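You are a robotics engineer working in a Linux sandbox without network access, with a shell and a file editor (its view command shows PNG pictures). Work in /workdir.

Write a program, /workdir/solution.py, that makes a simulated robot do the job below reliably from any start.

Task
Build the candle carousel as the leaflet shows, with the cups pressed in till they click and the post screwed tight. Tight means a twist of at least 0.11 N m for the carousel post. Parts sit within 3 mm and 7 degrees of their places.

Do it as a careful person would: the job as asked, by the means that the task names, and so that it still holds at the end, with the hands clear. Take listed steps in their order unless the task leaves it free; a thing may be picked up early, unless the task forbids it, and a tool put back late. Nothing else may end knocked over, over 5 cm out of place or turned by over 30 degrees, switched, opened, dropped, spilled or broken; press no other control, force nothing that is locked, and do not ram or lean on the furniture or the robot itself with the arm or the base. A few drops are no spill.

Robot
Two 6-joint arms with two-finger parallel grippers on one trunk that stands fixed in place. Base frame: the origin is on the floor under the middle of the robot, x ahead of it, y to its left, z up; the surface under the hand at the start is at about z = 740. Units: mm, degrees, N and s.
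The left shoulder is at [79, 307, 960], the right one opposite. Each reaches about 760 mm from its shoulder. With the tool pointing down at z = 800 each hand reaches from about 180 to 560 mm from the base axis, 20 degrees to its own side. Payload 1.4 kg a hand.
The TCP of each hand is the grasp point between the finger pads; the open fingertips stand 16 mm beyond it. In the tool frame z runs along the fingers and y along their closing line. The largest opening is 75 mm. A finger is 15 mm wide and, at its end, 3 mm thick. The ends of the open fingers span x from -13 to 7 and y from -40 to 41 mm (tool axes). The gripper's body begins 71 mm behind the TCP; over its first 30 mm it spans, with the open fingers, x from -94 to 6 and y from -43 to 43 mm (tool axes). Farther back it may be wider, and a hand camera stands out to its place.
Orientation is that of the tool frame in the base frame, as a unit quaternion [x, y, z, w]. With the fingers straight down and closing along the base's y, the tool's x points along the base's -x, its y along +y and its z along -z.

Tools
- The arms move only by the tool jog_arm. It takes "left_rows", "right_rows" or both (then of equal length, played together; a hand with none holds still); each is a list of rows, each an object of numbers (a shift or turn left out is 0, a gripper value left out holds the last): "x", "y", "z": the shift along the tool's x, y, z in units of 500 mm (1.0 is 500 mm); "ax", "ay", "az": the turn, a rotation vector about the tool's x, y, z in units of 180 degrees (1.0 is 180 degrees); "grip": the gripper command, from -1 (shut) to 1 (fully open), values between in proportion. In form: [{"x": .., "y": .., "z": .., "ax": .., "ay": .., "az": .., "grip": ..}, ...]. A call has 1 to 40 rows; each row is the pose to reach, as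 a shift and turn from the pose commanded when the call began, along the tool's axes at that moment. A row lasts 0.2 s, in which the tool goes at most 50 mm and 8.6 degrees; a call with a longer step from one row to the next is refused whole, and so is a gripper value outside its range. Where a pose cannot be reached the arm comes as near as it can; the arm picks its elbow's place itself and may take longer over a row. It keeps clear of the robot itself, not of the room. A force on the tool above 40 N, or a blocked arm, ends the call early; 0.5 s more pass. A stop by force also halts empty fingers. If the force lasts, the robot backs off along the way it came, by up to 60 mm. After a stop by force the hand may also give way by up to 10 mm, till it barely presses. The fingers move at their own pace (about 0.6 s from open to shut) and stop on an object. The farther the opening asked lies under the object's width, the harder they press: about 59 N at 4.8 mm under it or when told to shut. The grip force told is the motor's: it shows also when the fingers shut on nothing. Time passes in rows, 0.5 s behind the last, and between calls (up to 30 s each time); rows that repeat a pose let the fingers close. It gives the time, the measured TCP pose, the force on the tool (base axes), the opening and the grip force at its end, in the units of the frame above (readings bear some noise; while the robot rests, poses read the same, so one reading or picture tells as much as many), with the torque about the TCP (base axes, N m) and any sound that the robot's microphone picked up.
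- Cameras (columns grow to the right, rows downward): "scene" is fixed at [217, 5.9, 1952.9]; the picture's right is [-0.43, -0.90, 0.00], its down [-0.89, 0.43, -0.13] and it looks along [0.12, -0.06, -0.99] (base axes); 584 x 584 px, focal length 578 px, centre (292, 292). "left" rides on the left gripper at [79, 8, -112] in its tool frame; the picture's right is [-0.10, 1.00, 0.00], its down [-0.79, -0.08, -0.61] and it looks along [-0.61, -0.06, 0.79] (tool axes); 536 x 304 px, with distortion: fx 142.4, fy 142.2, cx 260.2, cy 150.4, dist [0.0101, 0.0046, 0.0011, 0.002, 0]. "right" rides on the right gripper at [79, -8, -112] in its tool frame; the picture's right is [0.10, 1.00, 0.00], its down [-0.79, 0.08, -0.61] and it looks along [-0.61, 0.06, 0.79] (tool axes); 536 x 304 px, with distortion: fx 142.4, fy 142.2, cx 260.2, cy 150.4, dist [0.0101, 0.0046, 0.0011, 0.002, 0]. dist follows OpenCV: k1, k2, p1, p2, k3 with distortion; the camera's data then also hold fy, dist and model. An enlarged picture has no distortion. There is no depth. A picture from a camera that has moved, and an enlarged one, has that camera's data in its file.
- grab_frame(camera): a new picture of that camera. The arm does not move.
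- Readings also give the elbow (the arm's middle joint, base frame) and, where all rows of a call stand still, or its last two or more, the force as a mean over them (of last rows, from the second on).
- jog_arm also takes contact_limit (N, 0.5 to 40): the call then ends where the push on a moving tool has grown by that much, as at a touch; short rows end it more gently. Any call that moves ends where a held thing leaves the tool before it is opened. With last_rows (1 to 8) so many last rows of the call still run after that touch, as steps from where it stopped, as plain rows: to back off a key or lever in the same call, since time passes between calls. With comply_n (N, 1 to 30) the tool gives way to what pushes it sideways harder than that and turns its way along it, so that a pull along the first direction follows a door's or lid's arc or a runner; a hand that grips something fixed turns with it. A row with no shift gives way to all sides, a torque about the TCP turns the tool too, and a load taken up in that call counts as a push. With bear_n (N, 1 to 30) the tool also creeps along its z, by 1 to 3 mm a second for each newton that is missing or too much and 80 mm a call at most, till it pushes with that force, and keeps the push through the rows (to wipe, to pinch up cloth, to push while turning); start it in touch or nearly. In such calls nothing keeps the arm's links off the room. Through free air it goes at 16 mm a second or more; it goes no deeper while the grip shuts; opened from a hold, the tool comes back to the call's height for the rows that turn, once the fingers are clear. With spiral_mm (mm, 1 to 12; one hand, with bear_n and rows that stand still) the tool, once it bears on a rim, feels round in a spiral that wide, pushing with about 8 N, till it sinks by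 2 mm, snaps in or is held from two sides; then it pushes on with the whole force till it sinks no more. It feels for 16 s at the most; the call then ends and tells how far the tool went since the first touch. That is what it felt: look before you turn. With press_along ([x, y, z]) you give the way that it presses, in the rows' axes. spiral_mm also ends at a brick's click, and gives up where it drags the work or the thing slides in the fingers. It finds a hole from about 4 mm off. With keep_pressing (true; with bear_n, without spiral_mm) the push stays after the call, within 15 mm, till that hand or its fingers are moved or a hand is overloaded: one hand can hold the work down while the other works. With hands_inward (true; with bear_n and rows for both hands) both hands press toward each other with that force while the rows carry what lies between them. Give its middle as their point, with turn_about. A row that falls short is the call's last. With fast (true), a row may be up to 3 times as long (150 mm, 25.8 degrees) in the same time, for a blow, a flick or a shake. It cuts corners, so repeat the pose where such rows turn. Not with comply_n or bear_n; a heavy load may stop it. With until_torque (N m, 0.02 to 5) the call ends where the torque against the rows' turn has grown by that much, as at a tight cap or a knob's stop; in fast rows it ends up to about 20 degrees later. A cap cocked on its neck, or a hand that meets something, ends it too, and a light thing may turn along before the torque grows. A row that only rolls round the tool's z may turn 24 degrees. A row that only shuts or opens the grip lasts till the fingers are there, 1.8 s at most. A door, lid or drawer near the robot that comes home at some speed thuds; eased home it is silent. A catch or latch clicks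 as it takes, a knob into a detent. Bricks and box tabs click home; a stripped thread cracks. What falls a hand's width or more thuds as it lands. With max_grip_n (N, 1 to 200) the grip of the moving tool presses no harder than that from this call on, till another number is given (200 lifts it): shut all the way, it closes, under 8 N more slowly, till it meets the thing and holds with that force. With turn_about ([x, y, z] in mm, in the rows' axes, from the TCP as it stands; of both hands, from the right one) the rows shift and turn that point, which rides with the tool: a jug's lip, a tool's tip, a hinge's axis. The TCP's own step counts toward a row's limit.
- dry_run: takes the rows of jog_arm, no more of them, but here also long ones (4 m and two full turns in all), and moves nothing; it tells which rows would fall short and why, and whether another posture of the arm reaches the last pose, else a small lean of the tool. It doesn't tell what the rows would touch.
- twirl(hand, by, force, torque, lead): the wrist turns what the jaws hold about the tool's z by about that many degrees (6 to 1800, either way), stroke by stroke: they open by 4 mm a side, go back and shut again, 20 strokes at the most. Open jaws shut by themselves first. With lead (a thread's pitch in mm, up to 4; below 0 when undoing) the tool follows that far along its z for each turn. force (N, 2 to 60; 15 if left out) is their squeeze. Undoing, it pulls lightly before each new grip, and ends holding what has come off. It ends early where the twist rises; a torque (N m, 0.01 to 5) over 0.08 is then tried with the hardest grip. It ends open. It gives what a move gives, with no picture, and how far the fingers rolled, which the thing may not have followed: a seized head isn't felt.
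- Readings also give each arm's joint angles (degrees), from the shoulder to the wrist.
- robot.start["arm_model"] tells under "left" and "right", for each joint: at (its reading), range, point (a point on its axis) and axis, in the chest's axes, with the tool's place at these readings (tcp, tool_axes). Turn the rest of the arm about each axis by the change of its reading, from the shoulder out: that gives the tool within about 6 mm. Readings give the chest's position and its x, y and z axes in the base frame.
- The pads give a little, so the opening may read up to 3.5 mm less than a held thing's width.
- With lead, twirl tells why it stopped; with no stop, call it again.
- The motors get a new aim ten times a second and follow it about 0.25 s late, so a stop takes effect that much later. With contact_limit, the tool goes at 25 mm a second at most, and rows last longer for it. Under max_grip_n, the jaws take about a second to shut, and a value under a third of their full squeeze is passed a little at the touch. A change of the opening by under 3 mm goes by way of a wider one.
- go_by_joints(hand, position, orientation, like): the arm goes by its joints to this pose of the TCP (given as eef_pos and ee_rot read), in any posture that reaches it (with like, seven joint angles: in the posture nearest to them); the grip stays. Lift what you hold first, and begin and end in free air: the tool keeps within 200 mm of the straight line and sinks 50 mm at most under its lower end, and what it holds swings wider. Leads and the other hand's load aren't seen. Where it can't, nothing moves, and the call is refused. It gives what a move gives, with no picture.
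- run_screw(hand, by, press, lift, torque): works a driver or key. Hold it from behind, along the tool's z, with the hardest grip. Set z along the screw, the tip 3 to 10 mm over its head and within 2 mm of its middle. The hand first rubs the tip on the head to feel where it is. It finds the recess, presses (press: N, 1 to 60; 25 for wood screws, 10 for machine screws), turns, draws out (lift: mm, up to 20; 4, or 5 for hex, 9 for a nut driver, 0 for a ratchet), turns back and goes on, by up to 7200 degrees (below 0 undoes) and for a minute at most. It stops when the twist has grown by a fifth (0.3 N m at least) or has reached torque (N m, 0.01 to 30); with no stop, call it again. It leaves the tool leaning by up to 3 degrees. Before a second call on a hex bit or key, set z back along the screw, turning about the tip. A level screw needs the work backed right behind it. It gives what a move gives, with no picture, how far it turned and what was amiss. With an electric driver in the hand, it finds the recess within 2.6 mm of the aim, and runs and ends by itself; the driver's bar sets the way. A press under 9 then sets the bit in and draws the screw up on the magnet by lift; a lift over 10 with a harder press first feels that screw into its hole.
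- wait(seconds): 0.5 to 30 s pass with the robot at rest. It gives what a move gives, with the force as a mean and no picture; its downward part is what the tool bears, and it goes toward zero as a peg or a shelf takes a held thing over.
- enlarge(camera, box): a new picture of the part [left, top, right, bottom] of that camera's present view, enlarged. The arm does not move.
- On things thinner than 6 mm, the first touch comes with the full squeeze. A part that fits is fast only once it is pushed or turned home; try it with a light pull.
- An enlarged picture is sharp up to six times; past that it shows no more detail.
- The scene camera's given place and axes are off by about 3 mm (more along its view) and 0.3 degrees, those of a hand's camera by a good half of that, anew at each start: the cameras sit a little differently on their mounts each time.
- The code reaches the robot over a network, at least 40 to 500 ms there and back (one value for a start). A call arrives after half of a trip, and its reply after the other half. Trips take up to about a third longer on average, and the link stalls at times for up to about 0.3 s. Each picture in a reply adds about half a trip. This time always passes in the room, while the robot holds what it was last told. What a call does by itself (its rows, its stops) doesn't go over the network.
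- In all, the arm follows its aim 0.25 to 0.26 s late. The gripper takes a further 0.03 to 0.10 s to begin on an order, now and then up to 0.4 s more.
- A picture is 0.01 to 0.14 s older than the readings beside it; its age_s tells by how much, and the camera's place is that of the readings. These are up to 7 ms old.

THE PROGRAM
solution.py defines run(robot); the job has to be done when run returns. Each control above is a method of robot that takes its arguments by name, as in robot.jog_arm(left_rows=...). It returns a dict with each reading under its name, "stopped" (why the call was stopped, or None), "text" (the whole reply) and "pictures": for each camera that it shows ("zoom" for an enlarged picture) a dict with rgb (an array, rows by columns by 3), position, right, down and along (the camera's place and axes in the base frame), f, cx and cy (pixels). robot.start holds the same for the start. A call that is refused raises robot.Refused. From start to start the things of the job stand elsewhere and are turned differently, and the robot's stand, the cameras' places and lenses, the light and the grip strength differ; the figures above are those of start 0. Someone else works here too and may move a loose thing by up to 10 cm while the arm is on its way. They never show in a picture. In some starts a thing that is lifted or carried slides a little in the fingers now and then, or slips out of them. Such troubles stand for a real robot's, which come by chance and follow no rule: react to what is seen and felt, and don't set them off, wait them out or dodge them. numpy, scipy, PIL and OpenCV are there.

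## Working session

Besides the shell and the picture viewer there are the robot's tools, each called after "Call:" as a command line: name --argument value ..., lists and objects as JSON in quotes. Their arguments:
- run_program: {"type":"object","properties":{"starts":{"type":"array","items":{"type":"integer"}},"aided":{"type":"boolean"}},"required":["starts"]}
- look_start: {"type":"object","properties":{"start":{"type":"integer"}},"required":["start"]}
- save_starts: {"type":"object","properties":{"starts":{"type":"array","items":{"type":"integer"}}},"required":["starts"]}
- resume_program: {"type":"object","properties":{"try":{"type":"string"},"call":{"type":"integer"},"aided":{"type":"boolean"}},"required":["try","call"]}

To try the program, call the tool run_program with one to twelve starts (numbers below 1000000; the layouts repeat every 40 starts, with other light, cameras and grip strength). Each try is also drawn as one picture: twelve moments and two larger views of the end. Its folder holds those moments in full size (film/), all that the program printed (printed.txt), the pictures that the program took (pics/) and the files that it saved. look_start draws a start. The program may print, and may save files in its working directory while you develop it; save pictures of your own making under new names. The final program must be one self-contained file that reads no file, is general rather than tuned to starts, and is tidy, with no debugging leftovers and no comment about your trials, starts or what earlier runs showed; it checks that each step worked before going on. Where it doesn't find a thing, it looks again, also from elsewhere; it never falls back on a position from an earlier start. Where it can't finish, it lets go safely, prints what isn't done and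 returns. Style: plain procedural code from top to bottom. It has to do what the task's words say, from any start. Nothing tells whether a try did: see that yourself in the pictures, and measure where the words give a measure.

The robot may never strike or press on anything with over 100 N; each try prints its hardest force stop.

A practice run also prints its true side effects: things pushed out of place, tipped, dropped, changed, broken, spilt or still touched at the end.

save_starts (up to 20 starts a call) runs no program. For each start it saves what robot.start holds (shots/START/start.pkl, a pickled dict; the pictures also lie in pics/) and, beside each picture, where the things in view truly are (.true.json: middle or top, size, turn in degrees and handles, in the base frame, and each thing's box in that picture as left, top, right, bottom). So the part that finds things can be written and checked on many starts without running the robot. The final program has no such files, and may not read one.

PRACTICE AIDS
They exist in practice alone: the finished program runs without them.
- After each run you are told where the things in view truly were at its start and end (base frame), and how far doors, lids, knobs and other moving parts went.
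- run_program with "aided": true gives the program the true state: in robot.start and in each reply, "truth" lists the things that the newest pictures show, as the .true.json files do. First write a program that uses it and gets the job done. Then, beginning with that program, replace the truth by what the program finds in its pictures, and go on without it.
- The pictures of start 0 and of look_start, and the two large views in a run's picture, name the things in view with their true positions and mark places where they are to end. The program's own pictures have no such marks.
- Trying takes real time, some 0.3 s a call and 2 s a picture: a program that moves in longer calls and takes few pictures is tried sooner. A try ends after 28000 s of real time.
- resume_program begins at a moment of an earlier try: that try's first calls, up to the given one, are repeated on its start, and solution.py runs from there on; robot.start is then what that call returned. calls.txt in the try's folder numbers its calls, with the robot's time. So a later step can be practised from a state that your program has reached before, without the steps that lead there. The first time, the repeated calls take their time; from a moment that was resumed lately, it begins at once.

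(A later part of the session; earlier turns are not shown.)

```bash
cd /workdir && cat src/7_hands.py
```

```text
# ---------------------------------------------------------------- watching the work

def find(thing, picture, reach=5.0, turns=()):
    """The pose and quality with which a thing shows in a picture, near where it is expected or turned by these angles."""
    pose = thing["pose"]
    level = thing["kind"] not in ("vane", "candle") and tilt_of(pose) < 4 and (thing["done"] or not thing["on"])
    prior = shift(*pose[:3, 3]) @ turn(Z, yaw_of(pose)) if level else pose
    spread = (4, 4, 1, 0.15, 0.15, 2) if level else (4, 4, 1, 1.5, 1.5, 2)
    guesses = [prior] + [prior @ turn(Z, degrees) for degrees in turns]
    guesses += list(shift(*ring(reach - 3, count=6).T) @ prior) if reach > 5 else []
    return max((fit(MODELS[thing["kind"]], guess, picture, spread, 5, others(thing)) for guess in guesses),
               key=lambda result: result[1])


def measure(thing, picture, reach=5.0, turns=()):
    """Correct a thing's pose by a picture, and with it that of the carousel if it is built in; tells whether it shows."""
    pose, quality = find(thing, picture, reach, turns)
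    shows = quality > GOOD_FIT - 0.06 * (thing["kind"] == "hub")
    if shows:
        if thing["done"]:
            relocate(root_of(thing), shift(*(pose - thing["pose"])[:3, 3]) @ root_of(thing)["pose"])
        relocate(thing, pose)
    return shows


def sight(hand, thing, reach=5.0, turns=()):
    if state[hand]["load"]:
        relocate(state[hand]["load"], load_pose(hand))
    if not measure(thing, snap(hand, corners_of(thing), reach + 3), reach, turns):
        thing["unsure"] = True
        raise Trouble(f"the {thing['kind']} is not where it was seen")


def load_pose(hand):
    return tool_of(hand) @ state[hand]["in hand"]


def holds(hand):
    return -4.5 < opening_of(hand) - state[hand]["width"] < 2


def sight_load(hand):
    """Find how the part sits between the fingers, where it may have slid or turned; tells whether it shows."""
    arm = state[hand]
    part = arm["load"]
    if not holds(hand):
        raise Trouble(f"the {part['kind']} has slipped from the fingers")
    relocate(part, load_pose(hand))
    picture = snap(hand, corners_of(part), 12)
    pads = picture["tool"] @ shift(z=10)
    results = []
    for slides, pitches in (((0, -5, 5), (0, -10, 10)), ((-9, -3, 3, 9), np.arange(-60, 61, 15))):
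        for x, z, pitch in zip(*grid(slides, slides, pitches)):
            guess = pads @ shift(x, 0, z) @ turn(Y, pitch) @ shift(z=-10) @ arm["in hand"]
            pose, quality = fit(MODELS[part["kind"]], guess, picture, (2, 0.6, 2, 1, 3, 1.5), 3, with_riders(part)[1:], pads)
            results.append((quality - 0.03 * bool(results), pose))
        quality, pose = max(results, key=lambda result: result[0])
        if quality > 0.7:
            break
    if quality > GOOD_FIT:
        arm["in hand"] = inv(picture["tool"]) @ pose
        relocate(part, pose)
    arm["misses"] += quality <= GOOD_FIT
    return quality > GOOD_FIT


def view(thing, distance, again=False):
    """Bring a free hand's camera over a thing; again means from elsewhere than the last times, or with the other hand.

    From straight above, a cup that has fallen would look the same both ways up.
    """
    slant = 42.0 if thing["kind"] == "cup" and "cup" in state["fallen"] else 0.0
    earlier = thing["views"] = thing["views"][-3:] if again else []
    options = []
    for hand in HANDS:
        postures = [joints for side, joints in earlier if side == hand]
        cost, joints = viewpoint(hand, middle_of(thing), distance, postures, slant)
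        cost += stretch(hand, middle_of(thing), 330) / 4 + 10 * len(postures) + 1000 * bool(state[hand]["load"])
        options.append((cost, hand, joints))
    _, hand, joints = min(options, key=lambda option: option[0])
    earlier.append((hand, go_to(hand, joints)))
    return hand


def match_riders(thing, picture):
    """Turn the base or the hub to where it fits a picture best with what it carries; tells whether it shows."""
    rotor = [rider for hub in all_of("hub") if hub is not thing for rider in with_riders(hub)]
    group = [member for member in with_riders(thing) if not any(member is one for one in rotor)]
    solids = [solid for member in group for solid in moved(MODELS[member["kind"]]["solids"], inv(thing["pose"]) @ member["pose"])]
    model, turns = make_model(solids, MODELS[thing["kind"]]["holes"], 3.0), np.arange(0.0, 360, 10)
    fits = [fit(model, thing["pose"] @ turn(Z, degrees), picture, (4, 4, 2, 0.5, 0.5, 5), 6, others(*group))
            for degrees in turns]
    pose, quality = fits[np.argmax([quality for _, quality in fits] + 0.03 * np.cos(np.radians(turns)))]
    log('riders', thing["kind"], 'q %.2f' % quality, 'turn %.0f' % yaw_of(inv(thing["pose"]) @ pose))  # DEV
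    if quality > GOOD_FIT:
        relocate(thing, thing["pose"] @ turn(Z, yaw_of(inv(thing["pose"]) @ pose)))
    return quality > GOOD_FIT


def look_for(thing, reach, again=False):
    """Look at a thing from close by, and search for it this far round where it is thought to be."""
    kind, before = thing["kind"], thing["pose"]
    picture = snap(view(thing, 130 + MODELS[kind]["radius"] + 1.3 * reach, again), corners_of(thing), reach)
    if thing["on"]:
        return (kind != "hub" or match_riders(thing, picture)) and measure(thing, picture, 10)
    yaws = np.array(RESTING[kind][0][1], float)
    ways = [(shift(*-before[:2, 3]) @ before, yaws - yaws[len(yaws) // 2])]
    ways += resting_ways(kind, picture, middle_of(thing), apart_from(thing), reach) if len(with_riders(thing)) == 1 else []
    pose, quality = recognise(kind, picture, middle_of(thing), apart_from(thing), reach, ways)
    laden = kind == "base" and len(done_of("cup")) > 0
    if quality > CLUES[kind][4] - 0.25 * laden:
        relocate(thing, shift(*pose[:3, 3]) @ turn(Z, yaw_of(pose)) if kind == "base" else pose)
        if not laden or match_riders(thing, picture):
            return True
        relocate(thing, before)
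    return False


def search(thing):
    """Look for a loose thing that is not where it was seen: round about, then all over the table."""
    kind, riders = thing["kind"], with_riders(thing)
    if look_for(thing, 130) and look_for(thing, 20):
        return True
    state["fallen"].add(kind)
    if look_for(thing, 130, True) and look_for(thing, 20):
        return True
    pictures = table_pictures(0)
    things[:] = others(*riders)
    try:
        found = find_all({kind: len(all_of(kind)) + 1}, pictures)
        pose = things.pop()["pose"] if found else thing["pose"]
    finally:
        things.extend(riders)
    relocate(thing, pose)
    return found and (look_for(thing, 20) or look_for(thing, 20, True))


def on_table(part):
    """A part's pose if it had fallen straight down."""
    return shift(z=TABLE - corners_of(part)[:, 2].min()) @ part["pose"]


def come_loose(part):
    """Note that a part is out of its place with all that sat on it, and may lie any way round."""
    for rider in with_riders(part):
        rider.update(on=None, seat=None, done=False, unsure=True)
        state["fallen"].add(rider["kind"])


def strayed(part):
    """Whether a part that does not show in its place is found elsewhere; if so, it is noted there."""
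    state["fallen"].add(part["kind"])
    double = add_thing(part["kind"], on_table(part))
    try:
        found = search(double)
    finally:
        things[:] = others(double)
    if found:
        come_loose(part)
        part["pose"] = double["pose"]
    return found


def inspect(thing):
    """Find a thing's pose anew, searching for it if it has gone."""
    if not look_for(thing, 20):
        if thing["on"]:
            root = root_of(thing)
            if not look_for(root, 20):
                look_for(root, 130, True)
            if not (thing["fast"] or look_for(thing, 20, True) or look_for(thing, 20, True)):
                strayed(thing)
        elif not (look_for(thing, 20, True) or search(thing)):
            raise Trouble(f"a {thing['kind']} was not found")
    thing["unsure"] = False


def check_seat(hand, part):
    """Look whether a part sits in its seat, from where the hand is or else from other places; if not, it is to do again."""
    kind, seen_amiss = part["kind"], 0
    mark = part if kind == "hub" else part["on"]
    for attempt in range(4):
        if attempt:
            hand = view(part, 190, attempt > 1)
        if measure(mark, snap(hand, corners_of(mark), 13), 10):
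            if mark is part:
                return
            goal = seat_pose(kind, part["on"], part["seat"])
            relocate(part, goal @ turn(Z, yaw_of(inv(goal) @ part["pose"])) if kind != "vane" else goal @ DROOP)
            pose, quality = find(part, snap(hand, corners_of(part)), 8)
            error = inv(goal) @ pose
            log('sits', kind, 'q %.2f' % quality, error[:3, 3], 'tilt %.1f' % tilt_of(error))  # DEV
            sits = norm(error[:2, 3]) < 5 and abs(error[2, 3]) < PARTS[kind]["within"] and tilt_of(error) < 10
            if quality > GOOD_FIT and sits:
                return
            seen_amiss += quality > 0.8
    if seen_amiss > 1:
        come_loose(part)
    elif not strayed(part):
        return
    raise Trouble(f"a {kind} does not sit well")


# ---------------------------------------------------------------- taking and placing

def approach(hand, part, grasp, width, hover):
    """Bring the open fingers round a part, correcting by the camera on the way down."""
    set_fingers(hand, width + FINGER_ROOM)
    go_to(hand, joints_for(hand, raised(part["pose"] @ grasp, hover)))
    sight(hand, part, 10)
    state[hand].update(width=width, hover=hover, top=tool_of(hand)[2, 3])
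    settle(hand, raised(part["pose"] @ grasp, hover - 4), 3, 25)
    settle(hand, raised(part["pose"] @ grasp, 14), 3)
    sight(hand, part)
    settle(hand, part["pose"] @ grasp, 1.0)


def rise(hand):
    """Go back up to the height from which the hand came down, or as far as the arm reaches."""
    top, state[hand]["top"] = state[hand]["top"], None
    if top is not None:
        path = line_to(hand, raised(tool_of(hand), max(0.0, top - tool_of(hand)[2, 3])))
        drive(hand, path[joint_room(hand, path) > 0], 12.0)


def clasp(hand, part):
    set_fingers(hand, 0)
    if not holds(hand):
        raise Trouble(f"the fingers missed the {part['kind']}")


def unclasp(hand):
    relax(hand)
    state[hand]["load"] = None
    set_fingers(hand, state[hand]["width"] + FINGER_ROOM)


def pick(hand, part, grasp, width, hover):
    approach(hand, part, grasp, width, hover)
    clasp(hand, part)
    part.update(on=None, seat=None)
    state[hand].update({"load": part, "in hand": inv(grasp), "misses": 0})
    state["hub turns"] = 0
    rise(hand)
    sight_load(hand)


def bring_over(hand, goal):
    arm = state[hand]
    go_to(hand, joints_for(hand, raised(goal @ inv(arm["in hand"]), arm["hover"])))
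    arm["top"] = tool_of(hand)[2, 3]


def set_down(hand, goal):
    """Put the part in the hand on the table, by feel if it does not show."""
    arm = state[hand]
    part = arm["load"]
    bring_over(hand, goal)
    sight_load(hand)
    settle(hand, raised(goal @ inv(arm["in hand"]), 8), 2.5, 12 + 5 * arm["misses"])
    move(hand, goal @ inv(arm["in hand"]), 3.0, 1.5)
    relocate(part, shift(*(load_pose(hand) - goal)[:2, 3]) @ goal)
    part["moves"] += 1
    unclasp(hand)
    rise(hand)


def nudge(part, hand, start, end, outcome):
    """With shut fingers, sweep a part that cannot be taken as it lies a little way along the table."""
    part["moves"] += 1
    set_fingers(hand, 0, 10)
    go_to(hand, joints_for(hand, raised(start, 35)))
    planned = middle_of(part)
    measure(part, snap(hand, corners_of(part), 13), 10)
    error = shift(*middle_of(part) - planned)
    state[hand].update(width=0.0, top=tool_of(hand)[2, 3])
    part["unsure"] = True
    settle(hand, error @ start, 2.0)
    move(hand, error @ end, 6.0)
    move(hand, error @ shift(*(start - end)[:3, 3] / 5) @ end)
    relocate(part, outcome)
    rise(hand)


def peek(hand, post):
    """The hub in the hand hides the post, so swing the arm aside for a look, ending with its play on the way back."""
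    arm = state[hand]
    move(hand, shift(z=arm["top"] - tool_of(hand)[2, 3]) @ tool_of(hand))
    joints = joints_of(hand)
    swings = np.outer([-1, 1], np.eye(6)[0]) * np.degrees(80 / norm((post["pose"] - arm_root(hand))[:2, 3]))
    swings = np.vstack([swings, joints_for(hand, shift(*ring(80, count=12).T) @ tool_of(hand)) - joints])
    swings = swings[joint_room(hand, joints + 1.3 * swings) > 0]
    gaps = gaps_at(hand, joints + 1.3 * swings, carried_by(hand), others(arm["load"]))[:, 0]
    ahead, beside, _ = put(inv(tool_at(hand, joints + swings)), [middle_of(post)])[:, 0].T
    hidden = lack(np.maximum(ahead, abs(beside)), 70) - ahead / 20
    swing = swings[np.argmin(hidden + 20 * lack(gaps, 15) + norm(swings[:, 1:], axis=1) / 3)]
    drive(hand, [joints + 1.3 * swing, joints + swing], 20.0)
    try:
        sight(hand, post["on"], 10)
        sight(hand, post)
    finally:
        drive(hand, [joints], 20.0)


def line_up(hand, support, seat, height, within, reach=5.0):
    """Hold the part this high above its seat, correcting by what the camera shows of its support."""
    for attempt in range(4):
        if support["kind"] != "post":
            sight(hand, support, reach)
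        elif not attempt:
            peek(hand, support)
        goal = support["pose"] @ shift(z=height) @ seat
        error = as_step(inv(goal) @ load_pose(hand))
        if norm(error[:2]) < within and abs(error[2]) < 3 and norm(error[3:]) < 2:
            return
        move(hand, goal @ inv(state[hand]["in hand"]))


def height_over(hand, support, seat, force):
    """How far the pressed part is above its seat; for the post, which must not be let go too early, the camera tells."""
    pose, quality = find(support, snap(hand, corners_of(support))) if support["kind"] == "base" else (None, 0)
    log('height by readings %.1f' % ((load_pose(hand) - support["pose"] @ seat)[2, 3] + ARM_FLEX * force))  # DEV
    if quality > GOOD_FIT:
        return (load_pose(hand) - pose @ seat)[2, 3]
    return (load_pose(hand) - support["pose"] @ seat)[2, 3] + ARM_FLEX * force


def push_home(hand, part, support, seat):
    """Lower the part into its seat and press it; tells whether it went in, as a cup shows by its click.

    The soft arm gives way sideways when it is sent deeper than it can go, so it is aimed anew at the height reached.
    """
    kind, clicks = part["kind"], state["clicks"]
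    goal = support["pose"] @ seat @ inv(state[hand]["in hand"])
    move(hand, goal, 3.0, 0.0)
    for force in PARTS[kind]["push"] * np.array([1, 1.4, 1.8]):
        gap = (tool_of(hand) - goal)[2, 3]
        if gap > 2.5:
            move(hand, shift(z=gap - 1) @ goal, 3.0, 0.0)
        drive(hand, [], 3.0, force)
        part["fast"] = kind == "cup" and state["clicks"] > clicks
        height = np.nan if kind == "cup" else height_over(hand, support, seat, force)
        log('pushed', kind, force, 'gap %.1f height %.1f' % (gap, height), 'clicks', state["clicks"] - clicks, state["reading"][hand + "_contact_force"])  # DEV
        if part["fast"] or -8 < height < PARTS[kind]["within"]:
            return True
    return False


def insert(hand, goal, support, number):
    """Put the part in the hand into a seat; if it catches on the rim, lift it and try again a little aside."""
    arm = state[hand]
    part = arm["load"]
    kind, seat = part["kind"], inv(support["pose"]) @ goal
    low = PARTS[kind]["depth"] + 7
    bring_over(hand, goal)
    sight_load(hand)
    line_up(hand, support, seat, arm["hover"] - 4, 2.5, 10)
    for aside in shift(*np.vstack([np.zeros((2, 3)), ring(2.0, count=4)]).T):
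        move(hand, support["pose"] @ shift(z=low) @ seat @ inv(arm["in hand"]))
        if not sight_load(hand):
            raise Trouble(f"the {kind} does not show between the fingers")
        line_up(hand, support, aside @ seat, low, 0.8)
        if push_home(hand, part, support, aside @ seat):
            unclasp(hand)
            relocate(part, support["pose"] @ seat)
            part.update(on=support, seat=number, done=kind != "post")
            rise(hand)
            return
        relax(hand)
    arm["misses"] += 1
    support["unsure"] = True
    raise Trouble(f"the {kind} does not go into its seat")


def stroke(hand, thing, grasps, force, **options):
    """Take hold of a thing, turn it along a row of grasps and let go; gives why the turn was stopped, if it was."""
    clasp(hand, thing)
    tools = thing["pose"] @ grasps
    path = reachable(hand, joints_for(hand, shift(*(tool_of(hand) - tools[0])[:3, 3]) @ tools))
    drive(hand, path[1:3], 4.0, force)
    stopped = follow(hand, path[3:], 4.0, force, **options)
    unclasp(hand)
    return stopped


def screw(post):
    """Turn the post home stroke by stroke, pressing so that the base stays put, till the twist rises twice running."""
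    base = post["on"]
    hand, grasps, width = plan_stroke(post, -200)
    log('strokes', hand, len(grasps), tilt_of(grasps[0]))  # DEV
    approach(hand, post, grasps[0], width, HOVER["post"])
    tight = 0
    for _ in range(3 + 450 // len(grasps)):
        yaw = yaw_of(base["pose"])
        stopped = stroke(hand, post, grasps, 14.0, until_torque=0.18)
        if stopped and "torque" not in stopped:
            raise Trouble(f"the {hand} arm was stopped: {stopped}")
        sight(hand, base, 8, np.arange(-45.0, 45, 7.5))
        slip = wrap(yaw_of(base["pose"]) - yaw)
        tight = tight + 1 if stopped or abs(slip) > 10 else 0
        post["pose"] = post["pose"] @ turn(Z, -slip)
        sight(hand, post)
        height = (post["pose"] - base["pose"])[2, 3]
        log('stroke', 'stopped' * bool(stopped), 'slip %.1f' % slip, 'height %.1f' % height)  # DEV
        if tight >= 2 and height < 2:
            post.update(pose=base["pose"].copy(), done=True, fast=True)
            rise(hand)
            return
        path = reachable(hand, joints_for(hand, post["pose"] @ grasps))
        drive(hand, path[np.argmin(norm(path - joints_of(hand), axis=1))::-1], 20.0)
        sight(hand, post)
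        settle(hand, post["pose"] @ grasps[0], 1.5)
    raise Trouble("the post does not get tight")


def turn_hub(hub, degrees):
    state["hub turns"] += 1
    hand, grasps, width = plan_stroke(hub, degrees)
    approach(hand, hub, grasps[0], width, HOVER["hub"])
    hub["unsure"] = True
    if stroke(hand, hub, grasps, 0.0):
        raise Trouble("the hub does not turn")
    relocate(hub, hub["pose"] @ grasps[-1] @ inv(grasps[0]))
    hub["unsure"] = False
    rise(hand)
    sight(hand, hub, 5, (-8, 8))
```

```bash
cd /workdir && cat src/8_job.py; cat dev.py; cat e3.py; cat ex.py; cat sm.sh lg.sh
```

```text
# ---------------------------------------------------------------- the job

def carry_carousel():
    """Take the carousel to where the arms work better, if there is such a place and it is seen to be free."""
    base, seen = all_of("base")[0], []
    while plan := plan_carry(base):
        hand, grasp, width, hover, goal = plan
        near = [thing for thing in others(base, *seen) if thing["kind"] in PARTS and not thing["on"]
                and norm((middle_of(thing) - goal[:3, 3])[:2]) < 220]
        for thing in near:
            inspect(thing)
        seen += near
        if not near:
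            log('carry', hand, base["pose"][:2, 3], goal[:2, 3], tilt_of(grasp))  # DEV
            state["carousel goal"] = goal
            pick(hand, base, grasp, width, hover)
            deliver(hand)
            return


def deliver(hand):
    """Take what is in the hand to its seat and see that it sits there, or put it on the table."""
    part = state[hand]["load"]
    goal, seat = (state["carousel goal"], None) if part["kind"] == "base" else plan_delivery(hand)
    if seat is None:
        set_down(hand, goal)
        part["unsure"] = True
        return
    insert(hand, goal, *seat)
    if part["done"] and not part["fast"]:
        check_seat(hand, part)


def advance(kind):
    """Do the next thing toward building in the parts of this kind."""
    base, loaded = all_of("base")[0], [hand for hand in HANDS if state[hand]["load"]]
    inspected = [thing for thing in things if thing["unsure"] and not is_held(thing) and (thing["done"] or not loaded)]
    for thing in inspected:
        inspect(thing)
    if loaded:
        return deliver(loaded[0])
    waiting = [part for part in all_of(kind) if not part["done"]]
    if not free_seats(kind):
        return None
    if not waiting:
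        state["fallen"].add(kind)
        if not find_all({kind: len(all_of(kind)) + 1}, table_pictures(0)):
            raise Trouble(f"a {kind} was not found")
        return None
    part = state["part"] = min(waiting, key=lambda part: (part["failures"] // 2, -part["moves"],
                                                          norm(middle_of(part) - middle_of(base))))
    if kind == "post" and part["on"] is base:
        return screw(part)
    if not done_of("hub") and state["carried for"].count(kind) < 2 + part["failures"] // 2:
        state["carried for"].append(kind)
        return carry_carousel()
    part = (None if done_of("hub") else hemmed_in()) or part
    part = state["part"] = in_the_way(part) or part
    if not state["hub turns"] and not any(part is thing for thing in inspected):
        inspect(part)
    if sweep := plan_nudge(part):
        return nudge(part, *sweep)
    hand, grasp, width, degrees = plan_pick(part)
    if degrees:
        return turn_hub(all_of("hub")[0], degrees)
    pick(hand, part, grasp, width, HOVER[part["kind"]])
    return deliver(hand)


def is_held(thing):
    return any(state[hand]["load"] is root_of(thing) for hand in HANDS)


def recover():
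    """After a mishap: take the push off, note where it happened and what has slipped out, and get the hands clear."""
    call("wait", seconds=2)
    state["hub turns"] = 0
    for hand in HANDS:
        arm = state[hand]
        part = arm["load"]
        relax(hand)
        if arm["top"] is not None:
            arm["barred"].append(joints_of(hand))
        if part and not holds(hand):
            relocate(part, load_pose(hand))
            relocate(part, on_table(part))
            state["fallen"].add(part["kind"])
            part["unsure"], arm["load"] = True, None
        if not arm["load"] and arm["top"] is not None:
            unclasp(hand)
        rise(hand)


def attempt(step, *arguments):
    """Take a step; tells whether it went without a mishap."""
    try:
        step(*arguments)
        return True
    except (Trouble, ValueError, state["robot"].Refused) as trouble:
        state["last trouble"] = str(trouble)
        log('TROUBLE', trouble, __import__("traceback").format_exc() * isinstance(trouble, ValueError))  # DEV
        return False


def build(kind):
    """Build in all parts of one kind; tells whether that worked."""
    state["step"], mishaps = kind, 0
    for _ in range(30 + 16 * PARTS[kind]["count"]):
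        if len(done_of(kind)) == PARTS[kind]["count"] or not free_seats(kind) or mishaps > 8:
            break
        before = len(done_of(kind))
        if not attempt(advance, kind):
            mishaps += 1
            (state["part"] or all_of("base")[0])["failures"] += 1
            attempt(recover)
        if len(done_of(kind)) > before:
            mishaps = 0
            for hand in HANDS:
                state[hand]["barred"].clear()
        checkpoint(kind)  # DEV
    return len(done_of(kind)) == PARTS[kind]["count"]


def review():
    """Look the loosely sitting parts over once more; one that is out of place is to do again."""
    hub = all_of("hub")[0]
    inspect(hub)
    for part in done_of("vane") + done_of("candle"):
        check_seat(min(HANDS, key=lambda hand: norm(tool_of(hand)[:3, 3] - middle_of(hub))), part)


def clear_hand(hand):
    """Put down what the hand still holds, and take it out of the way."""
    part = state[hand]["load"]
    if part:
        set_down(hand, state["carousel goal"] if part["kind"] == "base" else plan_set_aside(hand))
    park(hand)


def run(robot):
    set_up(robot)
    if any(attempt(survey) for _ in range(3)):
        for _ in range(4):
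            if not all(build(kind) for kind in PARTS):
                break
            if attempt(review) and all(len(done_of(kind)) == part["count"] for kind, part in PARTS.items()):
                break
    for hand in HANDS:
        if not attempt(clear_hand, hand):
            attempt(recover)
            attempt(clear_hand, hand)
    missing = [f"{part['count'] - len(done_of(kind))} x {kind}" for kind, part in PARTS.items()
               if len(done_of(kind)) < part["count"]]
    print(f"Not built in: {', '.join(missing)} ({state['last trouble']})." if missing else "The carousel is built.")


# ======== development hooks (not part of the solution)
import pickle as _pk, time as _tm, traceback as _tb, os as _os
np.set_printoptions(precision=2,suppress=True,linewidth=170)
_L=open('dev.txt','w');_D=dict(n=0,calls=0,truth={},rec=[],t0=_tm.time());_os.makedirs('ov',exist_ok=True)
def log(*a): print(f"[{_D['calls']}]",*a,file=_L,flush=True)
_print=print
def print(*a,**k):
    _print(*a,**k)
    if 'file' not in k: log('PRINT',*a)
class _Robot:
    def __init__(s,r): s.r=r;s.start=r.start;s.Refused=r.Refused;_D['truth0']=r.start.get('truth')
    def __getattr__(s,n):
        def f(**k):
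            _D['calls']+=1;r=getattr(s.r,n)(**k)
            if r.get('truth'): _D['truth']=r['truth']
            if r.get('stopped'): log('STOP',n,r['stopped'])
            t=r['text']
            if n!='enlarge':
                ex=[l for l in t.split('\n') if not any(l.startswith(x) for x in('time','left_','right_','chest','left joints','right joints'))]
                if ex: log('TEXT',n,' | '.join(ex)[:400])
            return r
        return f
_develop=develop
def develop(camera,raw):
    p=_develop(camera,raw);p['rgb']=raw['rgb'];p['id']=_D['calls'];p['cam']=camera
    _pk.dump({k:v for k,v in p.items() if k not in('shares','lab','rgb','hidden')}|dict(hidden=cv2.imencode('.png',p['hidden'])[1],things=[(t['kind'],t['pose']) for t in things],tone=state['table tone',camera],truth=_D['truth']),open(f"ov/{p['id']:04d}.pkl",'wb'))
    return p
def overlay(picture,items,name,around=()):
    im=picture['rgb'].copy()
    for model,pose in items:
        index,outline,_=visible_edges(model,pose,picture,around)
        for (u,v),o in zip(project(picture,put(pose,model['point'][index])),outline):
            im[int(v),int(u)]=(0,255,0) if o else (255,0,255)
    cv2.putText(im,name,(3,im.shape[0]-6),0,.5,(255,255,0));cv2.imwrite(f"ov/{name.split()[0]}.png",im[...,::-1])
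_recognise=recognise
def recognise(kind,picture,place,*a,**k):
    pose,q=_recognise(kind,picture,place,*a,**k);_D['n']+=1
    log('recognise',kind,'pic',picture['id'],place.round(),'q %.2f'%q,'' if pose is None else (put(pose,[MODELS[kind]['middle']])[0].round(1),Rotation.from_matrix(pose[:3,:3]).as_euler('ZYX',degrees=True).round()),'t%.0f'%(_tm.time()-_D['t0']))
    if pose is not None: overlay(picture,[(MODELS[kind],pose)],f"{picture['id']:04d}_{_D['n']}_{kind.replace(' ','')} {q:.2f}")
    return pose,q
_solve=solve_offsets
def solve_offsets(base):
    _solve(base);log('offsets',state['left']['offsets'],state['left']['root'].round(1),state['right']['offsets'],state['right']['root'].round(1),base['pose'][:2,3],'%.1f'%yaw_of(base['pose']))
_calcam=calibrate_camera
def calibrate_camera(hand):
    r=_calcam(hand);log('mount',hand,r,state[hand]['told mount'][:3,3],state[hand]['mount'][:3,3]);return r
_NAMES={'base':'carousel base','candle':'small red candle','hub':'rotor hub','vane':'rotor vane','cup':'candle cup','post':'carousel post'}
def dump_things(truth=None):
    for t in things:
        m=middle_of(t);o=''
        c=[x for x in (truth or _D['truth0'] or []) if x['name']==_NAMES.get(t['kind'],t['kind'])]
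        if c: x=min(c,key=lambda x:norm(m-x['centre']));o=f"err {m-x['centre']} true yaw {x['yaw']} tilt {x['tilt']}"
        log('THING',t['kind'],m.round(1),Rotation.from_matrix(t['pose'][:3,:3]).as_euler('ZYX',degrees=True).round(),'done' if t['done'] else '',o)
def checkpoint(name): _pk.dump(({k:v for k,v in state.items() if k!='robot'},things,state['robot'].start),open(f"cp{_D['calls']}.pkl",'wb'));log('CHECKPOINT',name,'t %.0f'%state['reading']['time'],'real %.0f'%(_tm.time()-_D['t0']))
_survey=survey
def survey():
    r=_survey();dump_things();log('table',state['table'].ravel());checkpoint('survey');return r
_fit=fit
def _watch(f,*a,**k):
    global fit
    best=[]
    def g(m,gu,p,*x,**kk):
        r=_fit(m,gu,p,*x,**kk);best.append((r[1],r[0],p,m));return r
    fit=g
    try: return f(*a,**k),best,None
    except Trouble as e: return None,best,e
    finally: fit=_fit
_find=find
def find(thing,picture,*a,**k):
    old=thing['pose'];pose,q=_find(thing,picture,*a,**k);_D['n']+=1;kind=thing['kind'].replace(' ','')
    log('see',kind,'q %.2f'%q,'at',pose[:3,3].round(1),Rotation.from_matrix(pose[:3,:3]).as_euler('ZYX',degrees=True).round(1),'d',(pose-old)[:3,3].round(1),'rot %.1f'%norm(as_step(inv(old)@pose)[3:]))
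    overlay(picture,[(MODELS[thing['kind']],pose)],f"{picture['id']:04d}_{_D['n']}_{kind} {q:.2f}",others(thing));return pose,q
_sight_load=sight_load
def sight_load(hand):
    a=state[hand];old=a['in hand'];r,best,e=_watch(_sight_load,hand)
    if best:
        q,pose,p,m=max([best[0]]+[(b[0]-.03,*b[1:]) for b in best[1:]],key=lambda b:b[0]);_D['n']+=1
        log('load',a['load']['kind'],'q %.2f first %.2f'%(q,best[0][0]),'change',as_step(shift(z=-10)@a['in hand']@inv(old)@shift(z=10)).round(1),'w',opening_of(hand));overlay(p,[(m,pose)],f"{p['id']:04d}_{_D['n']}_load {q:.2f}")
    if e: raise e
    return r
_follow=follow
def follow(hand,path,*a,**k):
    q0=joints_of(hand);s0=state[hand]['slack'].copy();r=_follow(hand,path,*a,**k);path=[q0,*path]
    _D['rec'].append((hand,q0,np.array(path[-1]),s0,state[hand]['slack'].copy(),joints_of(hand),_D['calls'],len(path)));_pk.dump(_D['rec'],open('moves.pkl','wb'))
    if _D.get('moves'): log('MOVE want',path[-1]-q0,'miss',joints_of(hand)-path[-1],'mm',(tool_of(hand)-tool_at(hand,path[-1]))[:3,3])
    return r
def resume(robot,f):
    s,t,start=_pk.load(open(f,'rb'));state.clear();state.update(s,robot=robot,reading=robot.start if 'left_eef_pos' in robot.start else s['reading']);things[:]=t;robot.start=start
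    for h in HANDS: state[h].setdefault('push',np.zeros(6));state[h].setdefault('force',None)
    for t in things:
        for k,v in dict(failures=0,seat=None,unsure=False,moves=0,views=[],fast=t['done'] and t['kind'] in('post','cup')).items(): t.setdefault(k,v)
    for h in HANDS: state[h].setdefault('top',None);state[h].setdefault('barred',[])
    for k,v in {'step':None,'hub turns':0,'clicks':0,'carried for':[],'last trouble':'','part':things[0]}.items(): state.setdefault(k,v)
    things[0]['done']=True
    state.setdefault('table seen',np.array([[200.,state['table'][0,1]],[state['table'][1,0]-100,state['table'][1,1]]]))
    _D['calls']=int(f.split('cp')[-1][:-4])
def rd(hand,tag=''):
    r=state['reading'];log('READ',tag,tool_of(hand)[:3,3],'F',r[hand+'_contact_force'],'T',r[hand+'_torque'],'w',r[hand+'_grip_width'],r[hand+'_grasp_force'])
_run=run
def run(robot):
    robot=_Robot(robot)
    try: globals().get('experiment',_run)(robot)
    except Exception: log(_tb.format_exc());_print(_tb.format_exc()[-600:])
    log('END real %.0f s cpu %.0f s'%(_tm.time()-_D['t0'],_tm.process_time()),'rss',__import__('resource').getrusage(0).ru_maxrss//1000)
# forced drops, to practise the recovery
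_R=np.random.default_rng();_D.update(drop=None,drops=0);_call=call;_pick=pick;_unclasp=unclasp
class _Cap(Exception): pass
def pick(hand,part,*a):
    p={'base':0,'post':.25,'hub':.3,'cup':.2,'candle':.2,'vane':.2}[part['kind']]
    _D['drop']=_R.uniform(25,420) if _R.random()<p and _D['drops']<5 and _D.get('last') is not part else None
    return _pick(hand,part,*a)
def unclasp(hand): _D['drop']=None;return _unclasp(hand)
def call(control,**k):
    if _tm.time()-_D['t0']>4800: raise _Cap()
    for hand in HANDS:
        rows=k.get(hand+'_rows')
        if control=='jog_arm' and rows and state[hand]['load'] and _D['drop'] is not None and 'x' in rows[0] and state[hand]['force'] is None:
            p=np.array([[r['x'],r['y'],r['z']] for r in rows])*500;d=np.cumsum(norm(np.diff(np.vstack([0*p[0],p]),axis=0),axis=1))
            if d[-1]<_D['drop']: _D['drop']-=d[-1];break
            i=int(np.argmax(d>=_D['drop']));g=float(min(1,2*(opening_of(hand)+16)/75-1));_D['drop']=None;_D['drops']+=1;_D['last']=state[hand]['load']
            _call('jog_arm',**{hand+'_rows':(rows[:i]+[dict(r,grip=g) for r in (rows+rows[-1:]*3)[i:i+3]])[:40]})
            r=_call('jog_arm',**{hand+'_rows':[dict(grip=-1.)]});log('TROUBLE forced drop of',state[hand]['load']['kind'],'at',load_pose(hand)[:3,3].round(),'tilt %.0f'%tilt_of(load_pose(hand)))
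            state['reading']=dict(r,stopped='the held thing left the tool');return state['reading']
    return _call(control,**k)
def go_on(robot,f):
    global set_up,survey
    set_up=lambda r:resume(r,f)
    survey=lambda:True
    _run(robot)
#!/bin/bash
# sm.sh run-glob : short summary of runs
for d in "$@"; do echo "== $d"; grep -E "TROUBLE|STOP|^\[[0-9]+\] (plan|carry|END|PRINT|Traceback|table cost)|Error" $d/dev.txt | grep -v "torque grew" | sed -E 's/best pick.*turn/turn/' | cut -c1-${W:-130}; done
#!/bin/bash
# lg.sh run from to : log excerpt
awk -F'[][]' -v a=$2 -v b=$3 '$2>=a && $2<=b' runs/$1/dev.txt | grep -v "CHECKPOINT" | sed -E 's/array//g; s/ t[0-9]+$//; s/ +/ /g; s/\(\[ ?/[/g; s/\]\)/]/g' | cut -c1-${W:-150}
```

```bash
cd /workdir && W=150 ./lg.sh 036_start8 335 470 | head -130
```

```text
[336] see base q 0.89 at [302.1 103.3 760. ] [30.8 0.3 -0.1] d [0.8 0.5 0. ] rot 0.2
[338] load cup q 0.78 first 0.78 change [-0. -0. 0. 0.1 0.1 -0. ] w 19.8
[339] see base q 0.90 at [302. 103.4 760. ] [30.6 0.2 -0.2] d [-0.2 0.1 -0. ] rot 0.2
[341] see base q 0.97 at [301.2 102.7 760.3] [30.4 0.1 -0.2] d [-0.8 -0.8 0.3] rot 0.3
[343] see base q 0.93 at [301.1 102.8 760. ] [30.4 0.1 -0.2] d [-0.1 0.1 -0.3] rot 0.1
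[345] see base q 0.97 at [301.2 102.2 760.1] [30.4 0.2 -0.2] d [ 0.1 -0.6 0.1] rot 0.1
[348] TEXT jog_arm heard: snap
[348] pushed cup 14.0 gap 8.1 height nan clicks 1 [1.2, -1.8, 7.1]
[353] recognise cup pic 353 [428. 478. 754.] q 0.85 ([424.7, 480.1, 755.7], [-1., 1., 1.])
[353] plan cup left 5 pick 0 onward 6 finish 6 best pick 0 best finish 6 turn 0.0 tilts 1 0
[356] see cup q 0.71 at [424.5 479.6 751.7] [-0.5 0.1 0.2] d [-0.1 -0.5 -2. ] rot 0.9
[359] see cup q 0.71 at [424.8 479.8 751.2] [-0.4 0. 0.2] d [ 0.2 0.2 -0.4] rot 0.1
[365] load cup q 0.73 first 0.73 change [ 0.3 0.1 -2. -0.1 -0.4 -0. ] w 19.8
[365] seat costs [12.]
[366] STOP jog_arm stopped in row 18 (left hand): the held thing left the tool; the commanded pose is now the measured one
[366] TEXT jog_arm stopped in row 18 (left hand): the held thing left the tool; the commanded pose is now the measured one
[366] TROUBLE the left arm was stopped: stopped in row 18 (left hand): the held thing left the tool; the commanded pose is now the measured one 
[369] recognise cup pic 369 [335. 184. 755.] q 0.34 ([341.8, 153.1, 757. ], [-87., 62., -178.])
[371] recognise cup pic 371 [335. 184. 755.] q 0.45 ([344.1, 141.9, 754.5], [179., 1., -178.])
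[373] recognise cup pic 373 [335. 184. 755.] q 0.89 ([329.7, 54.3, 770. ], [1., 0., 0.])
[375] recognise cup pic 375 [330. 54. 770.] q 0.95 ([333.9, 50.8, 767. ], [1., 0., -0.])
[375] plan cup left 5 pick 51 onward 6 finish 6 best pick 51 best finish 6 turn 0.0 tilts 0 0
[378] see cup q 0.94 at [334.1 50.9 765.1] [ 1.1 0. -0. ] d [0.2 0.1 0.1] rot 0.2
[381] see cup q 0.97 at [333.8 50.7 765.4] [ 1.1 0. -0. ] d [-0.3 -0.1 0.3] rot 0.0
[387] load cup q 0.70 first 0.70 change [-0.5 0.1 -1.7 0. -8.7 -0.1] w 19.8
[387] seat costs [17.]
[388] TEXT jog_arm heard: pop
[389] load cup q 0.72 first 0.39 change [ -1. 0. 0.9 -0.1 -21.9 -0.1] w 19.5
[390] see base q 0.09 at [296.5 110.6 760.1] [33.3 0. -0. ] d [-4.7 8.4 0. ] rot 2.9
[390] TROUBLE the base is not where it was seen 
[395] recognise base pic 395 [301. 102. 756.] q 0.70 ([298.3, 133.2, 757.9], [44., -0., 0.])
[395] riders base q 0.75 turn -90
[395] seat costs [22.]
[398] load cup q 0.74 first 0.74 change [-0.1 0. 0.1 0. -0.1 -0. ] w 19.5
[399] see base q 1.00 at [293. 131.8 761. ] [-45.3 0. -0.2] d [-5.4 -1.4 -0.8] rot 0.3
[401] see base q 1.00 at [293.9 132.5 761.1] [-45.4 0. -0.2] d [0.9 0.7 0.1] rot 0.1
[403] load cup q 0.75 first 0.75 change [ 0. -0. -0.1 -0. 0. -0. ] w 19.5
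[404] see base q 1.00 at [293.3 132.2 761.1] [-45.4 -0. -0.3] d [-0.5 -0.3 -0.1] rot 0.1
[406] TEXT jog_arm heard: snap
[406] pushed cup 14.0 gap 0.4 height nan clicks 1 [-1.1, 0.0, 12.8]
[411] see candle q 1.00 at [477.8 208.6 746.8] [-93.3 0.9 -0.4] d [-0.4 -3.9 1. ] rot 0.3
[411] plan candle left 5 pick 0 onward 0 finish 0 best pick 0 best finish 0 turn 0.0 tilts 1 0
[414] see candle q 0.98 at [477.1 209. 747. ] [-93. 0.1 -0.6] d [-0.7 0.4 0.2] rot 0.9
[417] see candle q 0.96 at [476.9 206.6 747.1] [-93. 0.2 -0.5] d [-0.1 -2.4 0. ] rot 0.2
[422] load candle q 0.98 first 0.98 change [-0.8 0.1 -1. 0.2 -0.5 -0. ] w 11.2
[422] seat costs [3. 1. 1. 0.]
[424] load candle q 0.98 first 0.98 change [-0.1 0. 0.1 -0.1 0. 0. ] w 11.2
[425] see cup q 0.86 at [339.3 175.8 765.2] [119.5 0. 0.1] d [ 1.6 -0.2 -1.6] rot 0.2
[427] see cup q 0.85 at [339.5 176. 764.8] [119.4 0. 0. ] d [ 0.2 0.3 -0.4] rot 0.1
[429] load candle q 0.98 first 0.98 change [ 0.4 0. -0.5 -0.1 -0.2 -0.1] w 11.2
[430] see cup q 0.80 at [339.8 176.6 764.6] [119.3 0. 0. ] d [ 0.3 0.6 -0.2] rot 0.1
[432] height by readings -0.8
[432] pushed candle 4.0 gap -0.9 height -0.8 clicks 0 [-1.5, 0.2, 4.5]
[436] see cup q 0.87 at [339. 176.3 765.1] [119.2 0. 0.1] d [-0.8 -0.3 0.5] rot 0.1
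[437] see candle q 0.98 at [338.3 177.1 766.7] [-90.9 -0.1 -0.6] d [-0.7 0.8 -0.4] rot 0.5
[437] sits candle q 0.98 [ 1.03 0.25 -0.41] tilt 0.5
[439] see candle q 1.00 at [477.8 249.3 747. ] [-93.1 0.8 -0.3] d [-2.6 -3.2 0.8] rot 0.2
[439] plan candle left 5 pick 0 onward 1 finish 1 best pick 0 best finish 1 turn 0.0 tilts 1 0
[442] see candle q 0.99 at [478.4 247.7 747.3] [-93. 0.3 -0.5] d [ 0.5 -1.6 0.3] rot 0.6
[445] see candle q 0.97 at [477.8 247.1 746.9] [-93.2 0.2 -0.7] d [-0.6 -0.7 -0.4] rot 0.2
[450] load candle q 0.97 first 0.97 change [-0.6 0.1 -0.3 -0.4 -0.6 -0. ] w 11.2
[450] seat costs [3. 1. 1.]
[452] load candle q 0.98 first 0.98 change [ 0.1 -0. -0.2 0.2 -0.1 -0. ] w 11.2
[453] see cup q 0.21 at [250.8 95.2 765.7] [-135.4 -0. -0. ] d [0.4 6.2 0.1] rot 0.2
[453] TROUBLE the cup is not where it was seen 
[458] see cup q 0.12 at [252.3 89.8 765.7] [-135.4 -0. 0. ] d [1.8 0.8 0.1] rot 0.2
[460] recognise base pic 460 [295. 133. 755.] q 0.65 ([298.3, 134.4, 758.5], [-46., 1., 0.])
[460] riders base q 0.81 turn 0
[460] seat costs [4. 3. 2.]
[463] load candle q 0.98 first 0.98 change [-0. -0. 0. 0.1 0.1 0. ] w 11.2
[464] see cup q 0.83 at [339.4 87.5 766.3] [-45.6 -0. -0.1] d [-2.5 -2.5 -2. ] rot 0.1
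[466] see cup q 0.84 at [339.2 87.1 765.6] [-45.5 -0. -0.1] d [-0.2 -0.4 -0.6] rot 0.0
[468] load candle q 0.96 first 0.96 change [ 0.1 0. -0.2 0. -0.1 0. ] w 11.2
[469] see cup q 0.78 at [339.4 87.4 765.6] [-45.6 -0. -0.1] d [ 0.2 0.3 -0. ] rot 0.1
```

```bash
cd /workdir && ./sm.sh runs/036_start8 | head -50; ls runs/036_start8 | head -20
```

```text
== runs/036_start8
[77] carry left [442.95  -7.77] [300. 100.] 169.99999999999997
[98] plan post left 6 pick 9 onward 1 finish 1 turn 0.0 tilts 9 10
[231] STOP jog_arm stopped in row 28 (left hand): the held thing left the tool; the commanded pose is now the measured one
[232] TROUBLE the left arm was stopped: stopped in row 28 (left hand): the held thing left the tool; the commanded pose is now the
[260] plan cup left 5 pick 1 onward 3 finish 3 turn 0.0 tilts 1 0
[292] plan cup left 5 pick 2 onward 4 finish 4 turn 0.0 tilts 1 0
[320] plan cup left 5 pick 4 onward 4 finish 4 turn 0.0 tilts 1 0
[353] plan cup left 5 pick 0 onward 6 finish 6 turn 0.0 tilts 1 0
[366] STOP jog_arm stopped in row 18 (left hand): the held thing left the tool; the commanded pose is now the measured one
[366] TROUBLE the left arm was stopped: stopped in row 18 (left hand): the held thing left the tool; the commanded pose is now the
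[375] plan cup left 5 pick 51 onward 6 finish 6 turn 0.0 tilts 0 0
[390] TROUBLE the base is not where it was seen 
[411] plan candle left 5 pick 0 onward 0 finish 0 turn 0.0 tilts 1 0
[439] plan candle left 5 pick 0 onward 1 finish 1 turn 0.0 tilts 1 0
[453] TROUBLE the cup is not where it was seen 
[480] plan candle left 5 pick 0 onward 1 finish 1 turn 0.0 tilts 1 0
[494] TROUBLE the cup is not where it was seen 
[505] TROUBLE the cup is not where it was seen 
[530] plan candle left 5 pick 0 onward 1 finish 1 turn 0.0 tilts 1 0
[546] TROUBLE the cup is not where it was seen 
[557] TROUBLE the cup is not where it was seen 
[568] TROUBLE the cup is not where it was seen 
[579] TROUBLE the cup is not where it was seen 
[590] TROUBLE the cup is not where it was seen 
[601] TROUBLE the cup is not where it was seen 
[612] TROUBLE the cup is not where it was seen 
[623] TROUBLE the cup is not where it was seen 
[634] TROUBLE the cup is not where it was seen 
[644] PRINT Not built in: 1 x candle, 1 x hub, 6 x vane (the cup is not where it was seen).
[644] END real 2840 s cpu 201 s rss 252
calls.txt
cp127.pkl
cp235.pkl
cp258.pkl
cp290.pkl
cp318.pkl
cp351.pkl
cp367.pkl
cp392.pkl
cp409.pkl
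cp437.pkl
cp455.pkl
cp478.pkl
cp496.pkl
cp507.pkl
cp528.pkl
cp548.pkl
cp559.pkl
cp570.pkl
cp581.pkl
```

```bash
cd /workdir && W=140 ./lg.sh 036_start10 415 470 | head -60
```

```text
[417] load cup q 0.79 first 0.79 change [ 0.2 -0.1 -1.2 -0.6 -0.7 -0. ] w 19.7
[417] seat costs [10. 11.]
[417] route 120 4
[418] TEXT jog_arm heard: thud
[419] TROUBLE forced drop of cup at [528. -90. 894.] tilt 23
[419] TROUBLE the right arm was stopped: the held thing left the tool 
[422] recognise cup pic 422 [527. -91. 756.] q 0.12 ([513.4, -82.9, 756.7], [28., 62., -179.])
[424] recognise cup pic 424 [527. -91. 756.] q 0.40 ([505.3, -82. , 754.3], [180., -0., -180.])
[426] recognise cup pic 426 [527. -91. 756.] q 0.59 ([467.9, 11. , 755.8], [-75., 3., 19.])
[429] recognise cup pic 429 [468. 11. 756.] q 0.34 ([452.9, -0.4, 772. ], [84., 58., 179.])
[432] recognise cup pic 432 [468. 11. 756.] q 0.87 ([383.3, -42.9, 765.2], [-139., 60., -179.])
[434] recognise cup pic 434 [383. -43. 765.] q 0.93 ([379.5, -46.8, 769.6], [2., -1., 1.])
[434] plan cup right 4 pick 22 onward 6 finish 6 best pick 22 best finish 5 turn 0.0 tilts 9 10
[437] see cup q 0.24 at [385.2 -51.9 767.8] [1.8 0. 0. ] d [ 5.7 -5.1 0.1] rot 0.8
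[437] TROUBLE the cup is not where it was seen 
[440] recognise cup pic 440 [379. -47. 770.] q 0.92 ([379.9, -44.9, 768.6], [1., -1., 1.])
[443] recognise cup pic 443 [379. 290. 754.] q 0.95 ([379.9, 288.2, 750. ], [-7., 0., 0.])
[443] plan cup left 2 pick 7 onward 16 finish 16 best pick 0 best finish 5 turn 0.0 tilts 30 30
[446] see cup q 0.78 at [377. 287. 750.9] [-6.8 0.1 -0.1] d [-2.9 -1.2 2.9] rot 0.5
[449] see cup q 0.82 at [377.1 285.9 751.1] [-7. 0.1 -0.1] d [ 0.1 -1.1 0.2] rot 0.2
[453] load cup q 0.77 first 0.77 change [ 0.1 0.2 0.2 -0.1 0.9 -0.2] w 19.8
[453] seat costs [15. 25.]
[453] route 150 5
[456] load cup q 0.79 first 0.79 change [ 0.1 0. -0.2 0.1 0. -0. ] w 19.8
[457] see base q 0.93 at [443.1 -62.5 762.5] [166.6 -0.3 -0. ] d [ 2.9 -2.7 2. ] rot 0.4
[459] see base q 0.93 at [444.3 -60.9 762.6] [166.8 -0.2 0. ] d [1.2 1.6 0.1] rot 0.2
[461] load cup q 0.80 first 0.80 change [ 0. 0. -0. 0. -0. 0.] w 19.8
[462] see base q 0.94 at [444.4 -60.5 762.4] [166.9 -0.3 0.1] d [ 0.1 0.3 -0.2] rot 0.1
[464] see base q 0.95 at [443.2 -62.2 763. ] [166.8 -0.2 0. ] d [-1.2 -1.7 0.6] rot 0.1
[467] pushed cup 14.0 gap 7.2 height nan clicks 0 [-3.3, 7.8, 12.7]
[469] TEXT jog_arm heard: snap
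[469] pushed cup 19.599999999999998 gap 3.4 height nan clicks 1 [0.2, 0.3, 18.1]
```

```bash
cd /workdir && W=150 ./sm.sh runs/036_start4 | cut -c1-150 | head -60
```

```text
== runs/036_start4
[69] carry right [404.83 -92.01] [360. -40.] 180.0
[94] plan vane right 54 pick 19 onward 0 finish 0 turn 0.0 tilts 11 85
[116] plan post left 3 pick 6 onward 7 finish 7 turn 0.0 tilts 19 20
[292] carry right [363.46 -38.06] [300. -20.] 169.99999999999997
[314] plan cup right 5 pick 1 onward 3 finish 3 turn 0.0 tilts 0 0
[349] plan cup left 5 pick 0 onward 5 finish 5 turn 0.0 tilts 1 0
[383] plan cup left 5 pick 0 onward 6 finish 6 turn 0.0 tilts 0 0
[411] plan cup left 4 pick 1 onward 5 finish 5 turn 0.0 tilts 11 10
[444] plan candle left 5 pick 0 onward 0 finish 0 turn 0.0 tilts 1 0
[473] plan candle left 5 pick 0 onward 2 finish 2 turn 0.0 tilts 1 0
[514] plan candle left 4 pick 1 onward 2 finish 2 turn 0.0 tilts 10 10
[548] plan candle left 5 pick 0 onward 3 finish 3 turn 0.0 tilts 0 0
[582] plan hub right 3 pick 3 onward 9 finish 9 turn 0.0 tilts 20 20
[616] plan vane right 58 pick 8 onward 41 finish 41 turn 0.0 tilts 20 55
[646] plan vane right 58 pick 11 onward 51 finish 51 turn 60.0 tilts 21 55
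[660] plan vane right 58 pick 11 onward 41 finish 41 turn 0.0 tilts 21 55
[694] plan vane right 58 pick 8 onward 51 finish 51 turn 60.0 tilts 20 55
[710] plan vane right 58 pick 8 onward 41 finish 41 turn 0.0 tilts 20 55
[740] plan vane right 45 pick 4 onward 89 finish inf turn 0 tilts 5 77
[751] table cost 81.0 [ 390.58 -210.45  750.2 ] 100.0 77.0
[754] TROUBLE forced drop of vane at [ 389. -214.  784.] tilt 77
[754] TROUBLE the right arm was stopped: the held thing left the tool 
[757] plan vane right 58 pick 12 onward 51 finish 51 turn 60.0 tilts 20 55
[774] plan vane right 58 pick 12 onward 41 finish 41 turn 0.0 tilts 20 55
[806] plan vane right 67 pick 4 onward 27 finish 27 turn 0.0 tilts 13 12
[818] TROUBLE forced drop of vane at [ 492. -319.  953.] tilt 14
[818] TROUBLE the right arm was stopped: the held thing left the tool 
[829] plan vane right 80 pick 10 onward 196 finish inf turn 0 tilts 21 148
[839] table cost 172.0 [ 402.42 -211.34  758.5 ] 100.0 144.0
[849] plan vane right 86 pick 58 onward 110 finish inf turn 0 tilts 48 168
[861] table cost 85.0 [ 247.83 -503.97  757.1 ] -0.0 131.0
[870] plan vane right 58 pick 16 onward 51 finish 51 turn 60.0 tilts 21 55
[884] plan vane right 58 pick 16 onward 41 finish 41 turn 0.0 tilts 21 55
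[917] plan vane right 14 pick 5 onward 98 finish inf turn 0 tilts 15 90
[929] table cost 80.0 [268.34 166.07 746.2 ] -20.0 77.0
[931] TROUBLE forced drop of vane at [ 581. -395.  891.] tilt 67
[931] TROUBLE the right arm was stopped: the held thing left the tool 
[940] plan vane right 7 pick 15 onward 62 finish 62 turn 105.0 tilts 38 38
[955] plan vane right 7 pick 16 onward 51 finish 51 turn 0.0 tilts 38 38
[1030] TROUBLE a candle does not sit well 
[1032] TROUBLE no way was found to take the candle to its place 
[1035] TROUBLE no way was found to take the candle to its place 
[1038] TROUBLE no way was found to take the candle to its place 
[1041] TROUBLE no way was found to take the candle to its place 
[1044] TROUBLE no way was found to take the candle to its place 
[1047] TROUBLE no way was found to take the candle to its place 
[1050] TROUBLE no way was found to take the candle to its place 
[1053] TROUBLE no way was found to take the candle to its place 
[1056] TROUBLE no way was found to take the candle to its place 
[1058] PRINT Not built in: 1 x candle (no way was found to take the candle to its place).
[1058] END real 3691 s cpu 739 s rss 701
```

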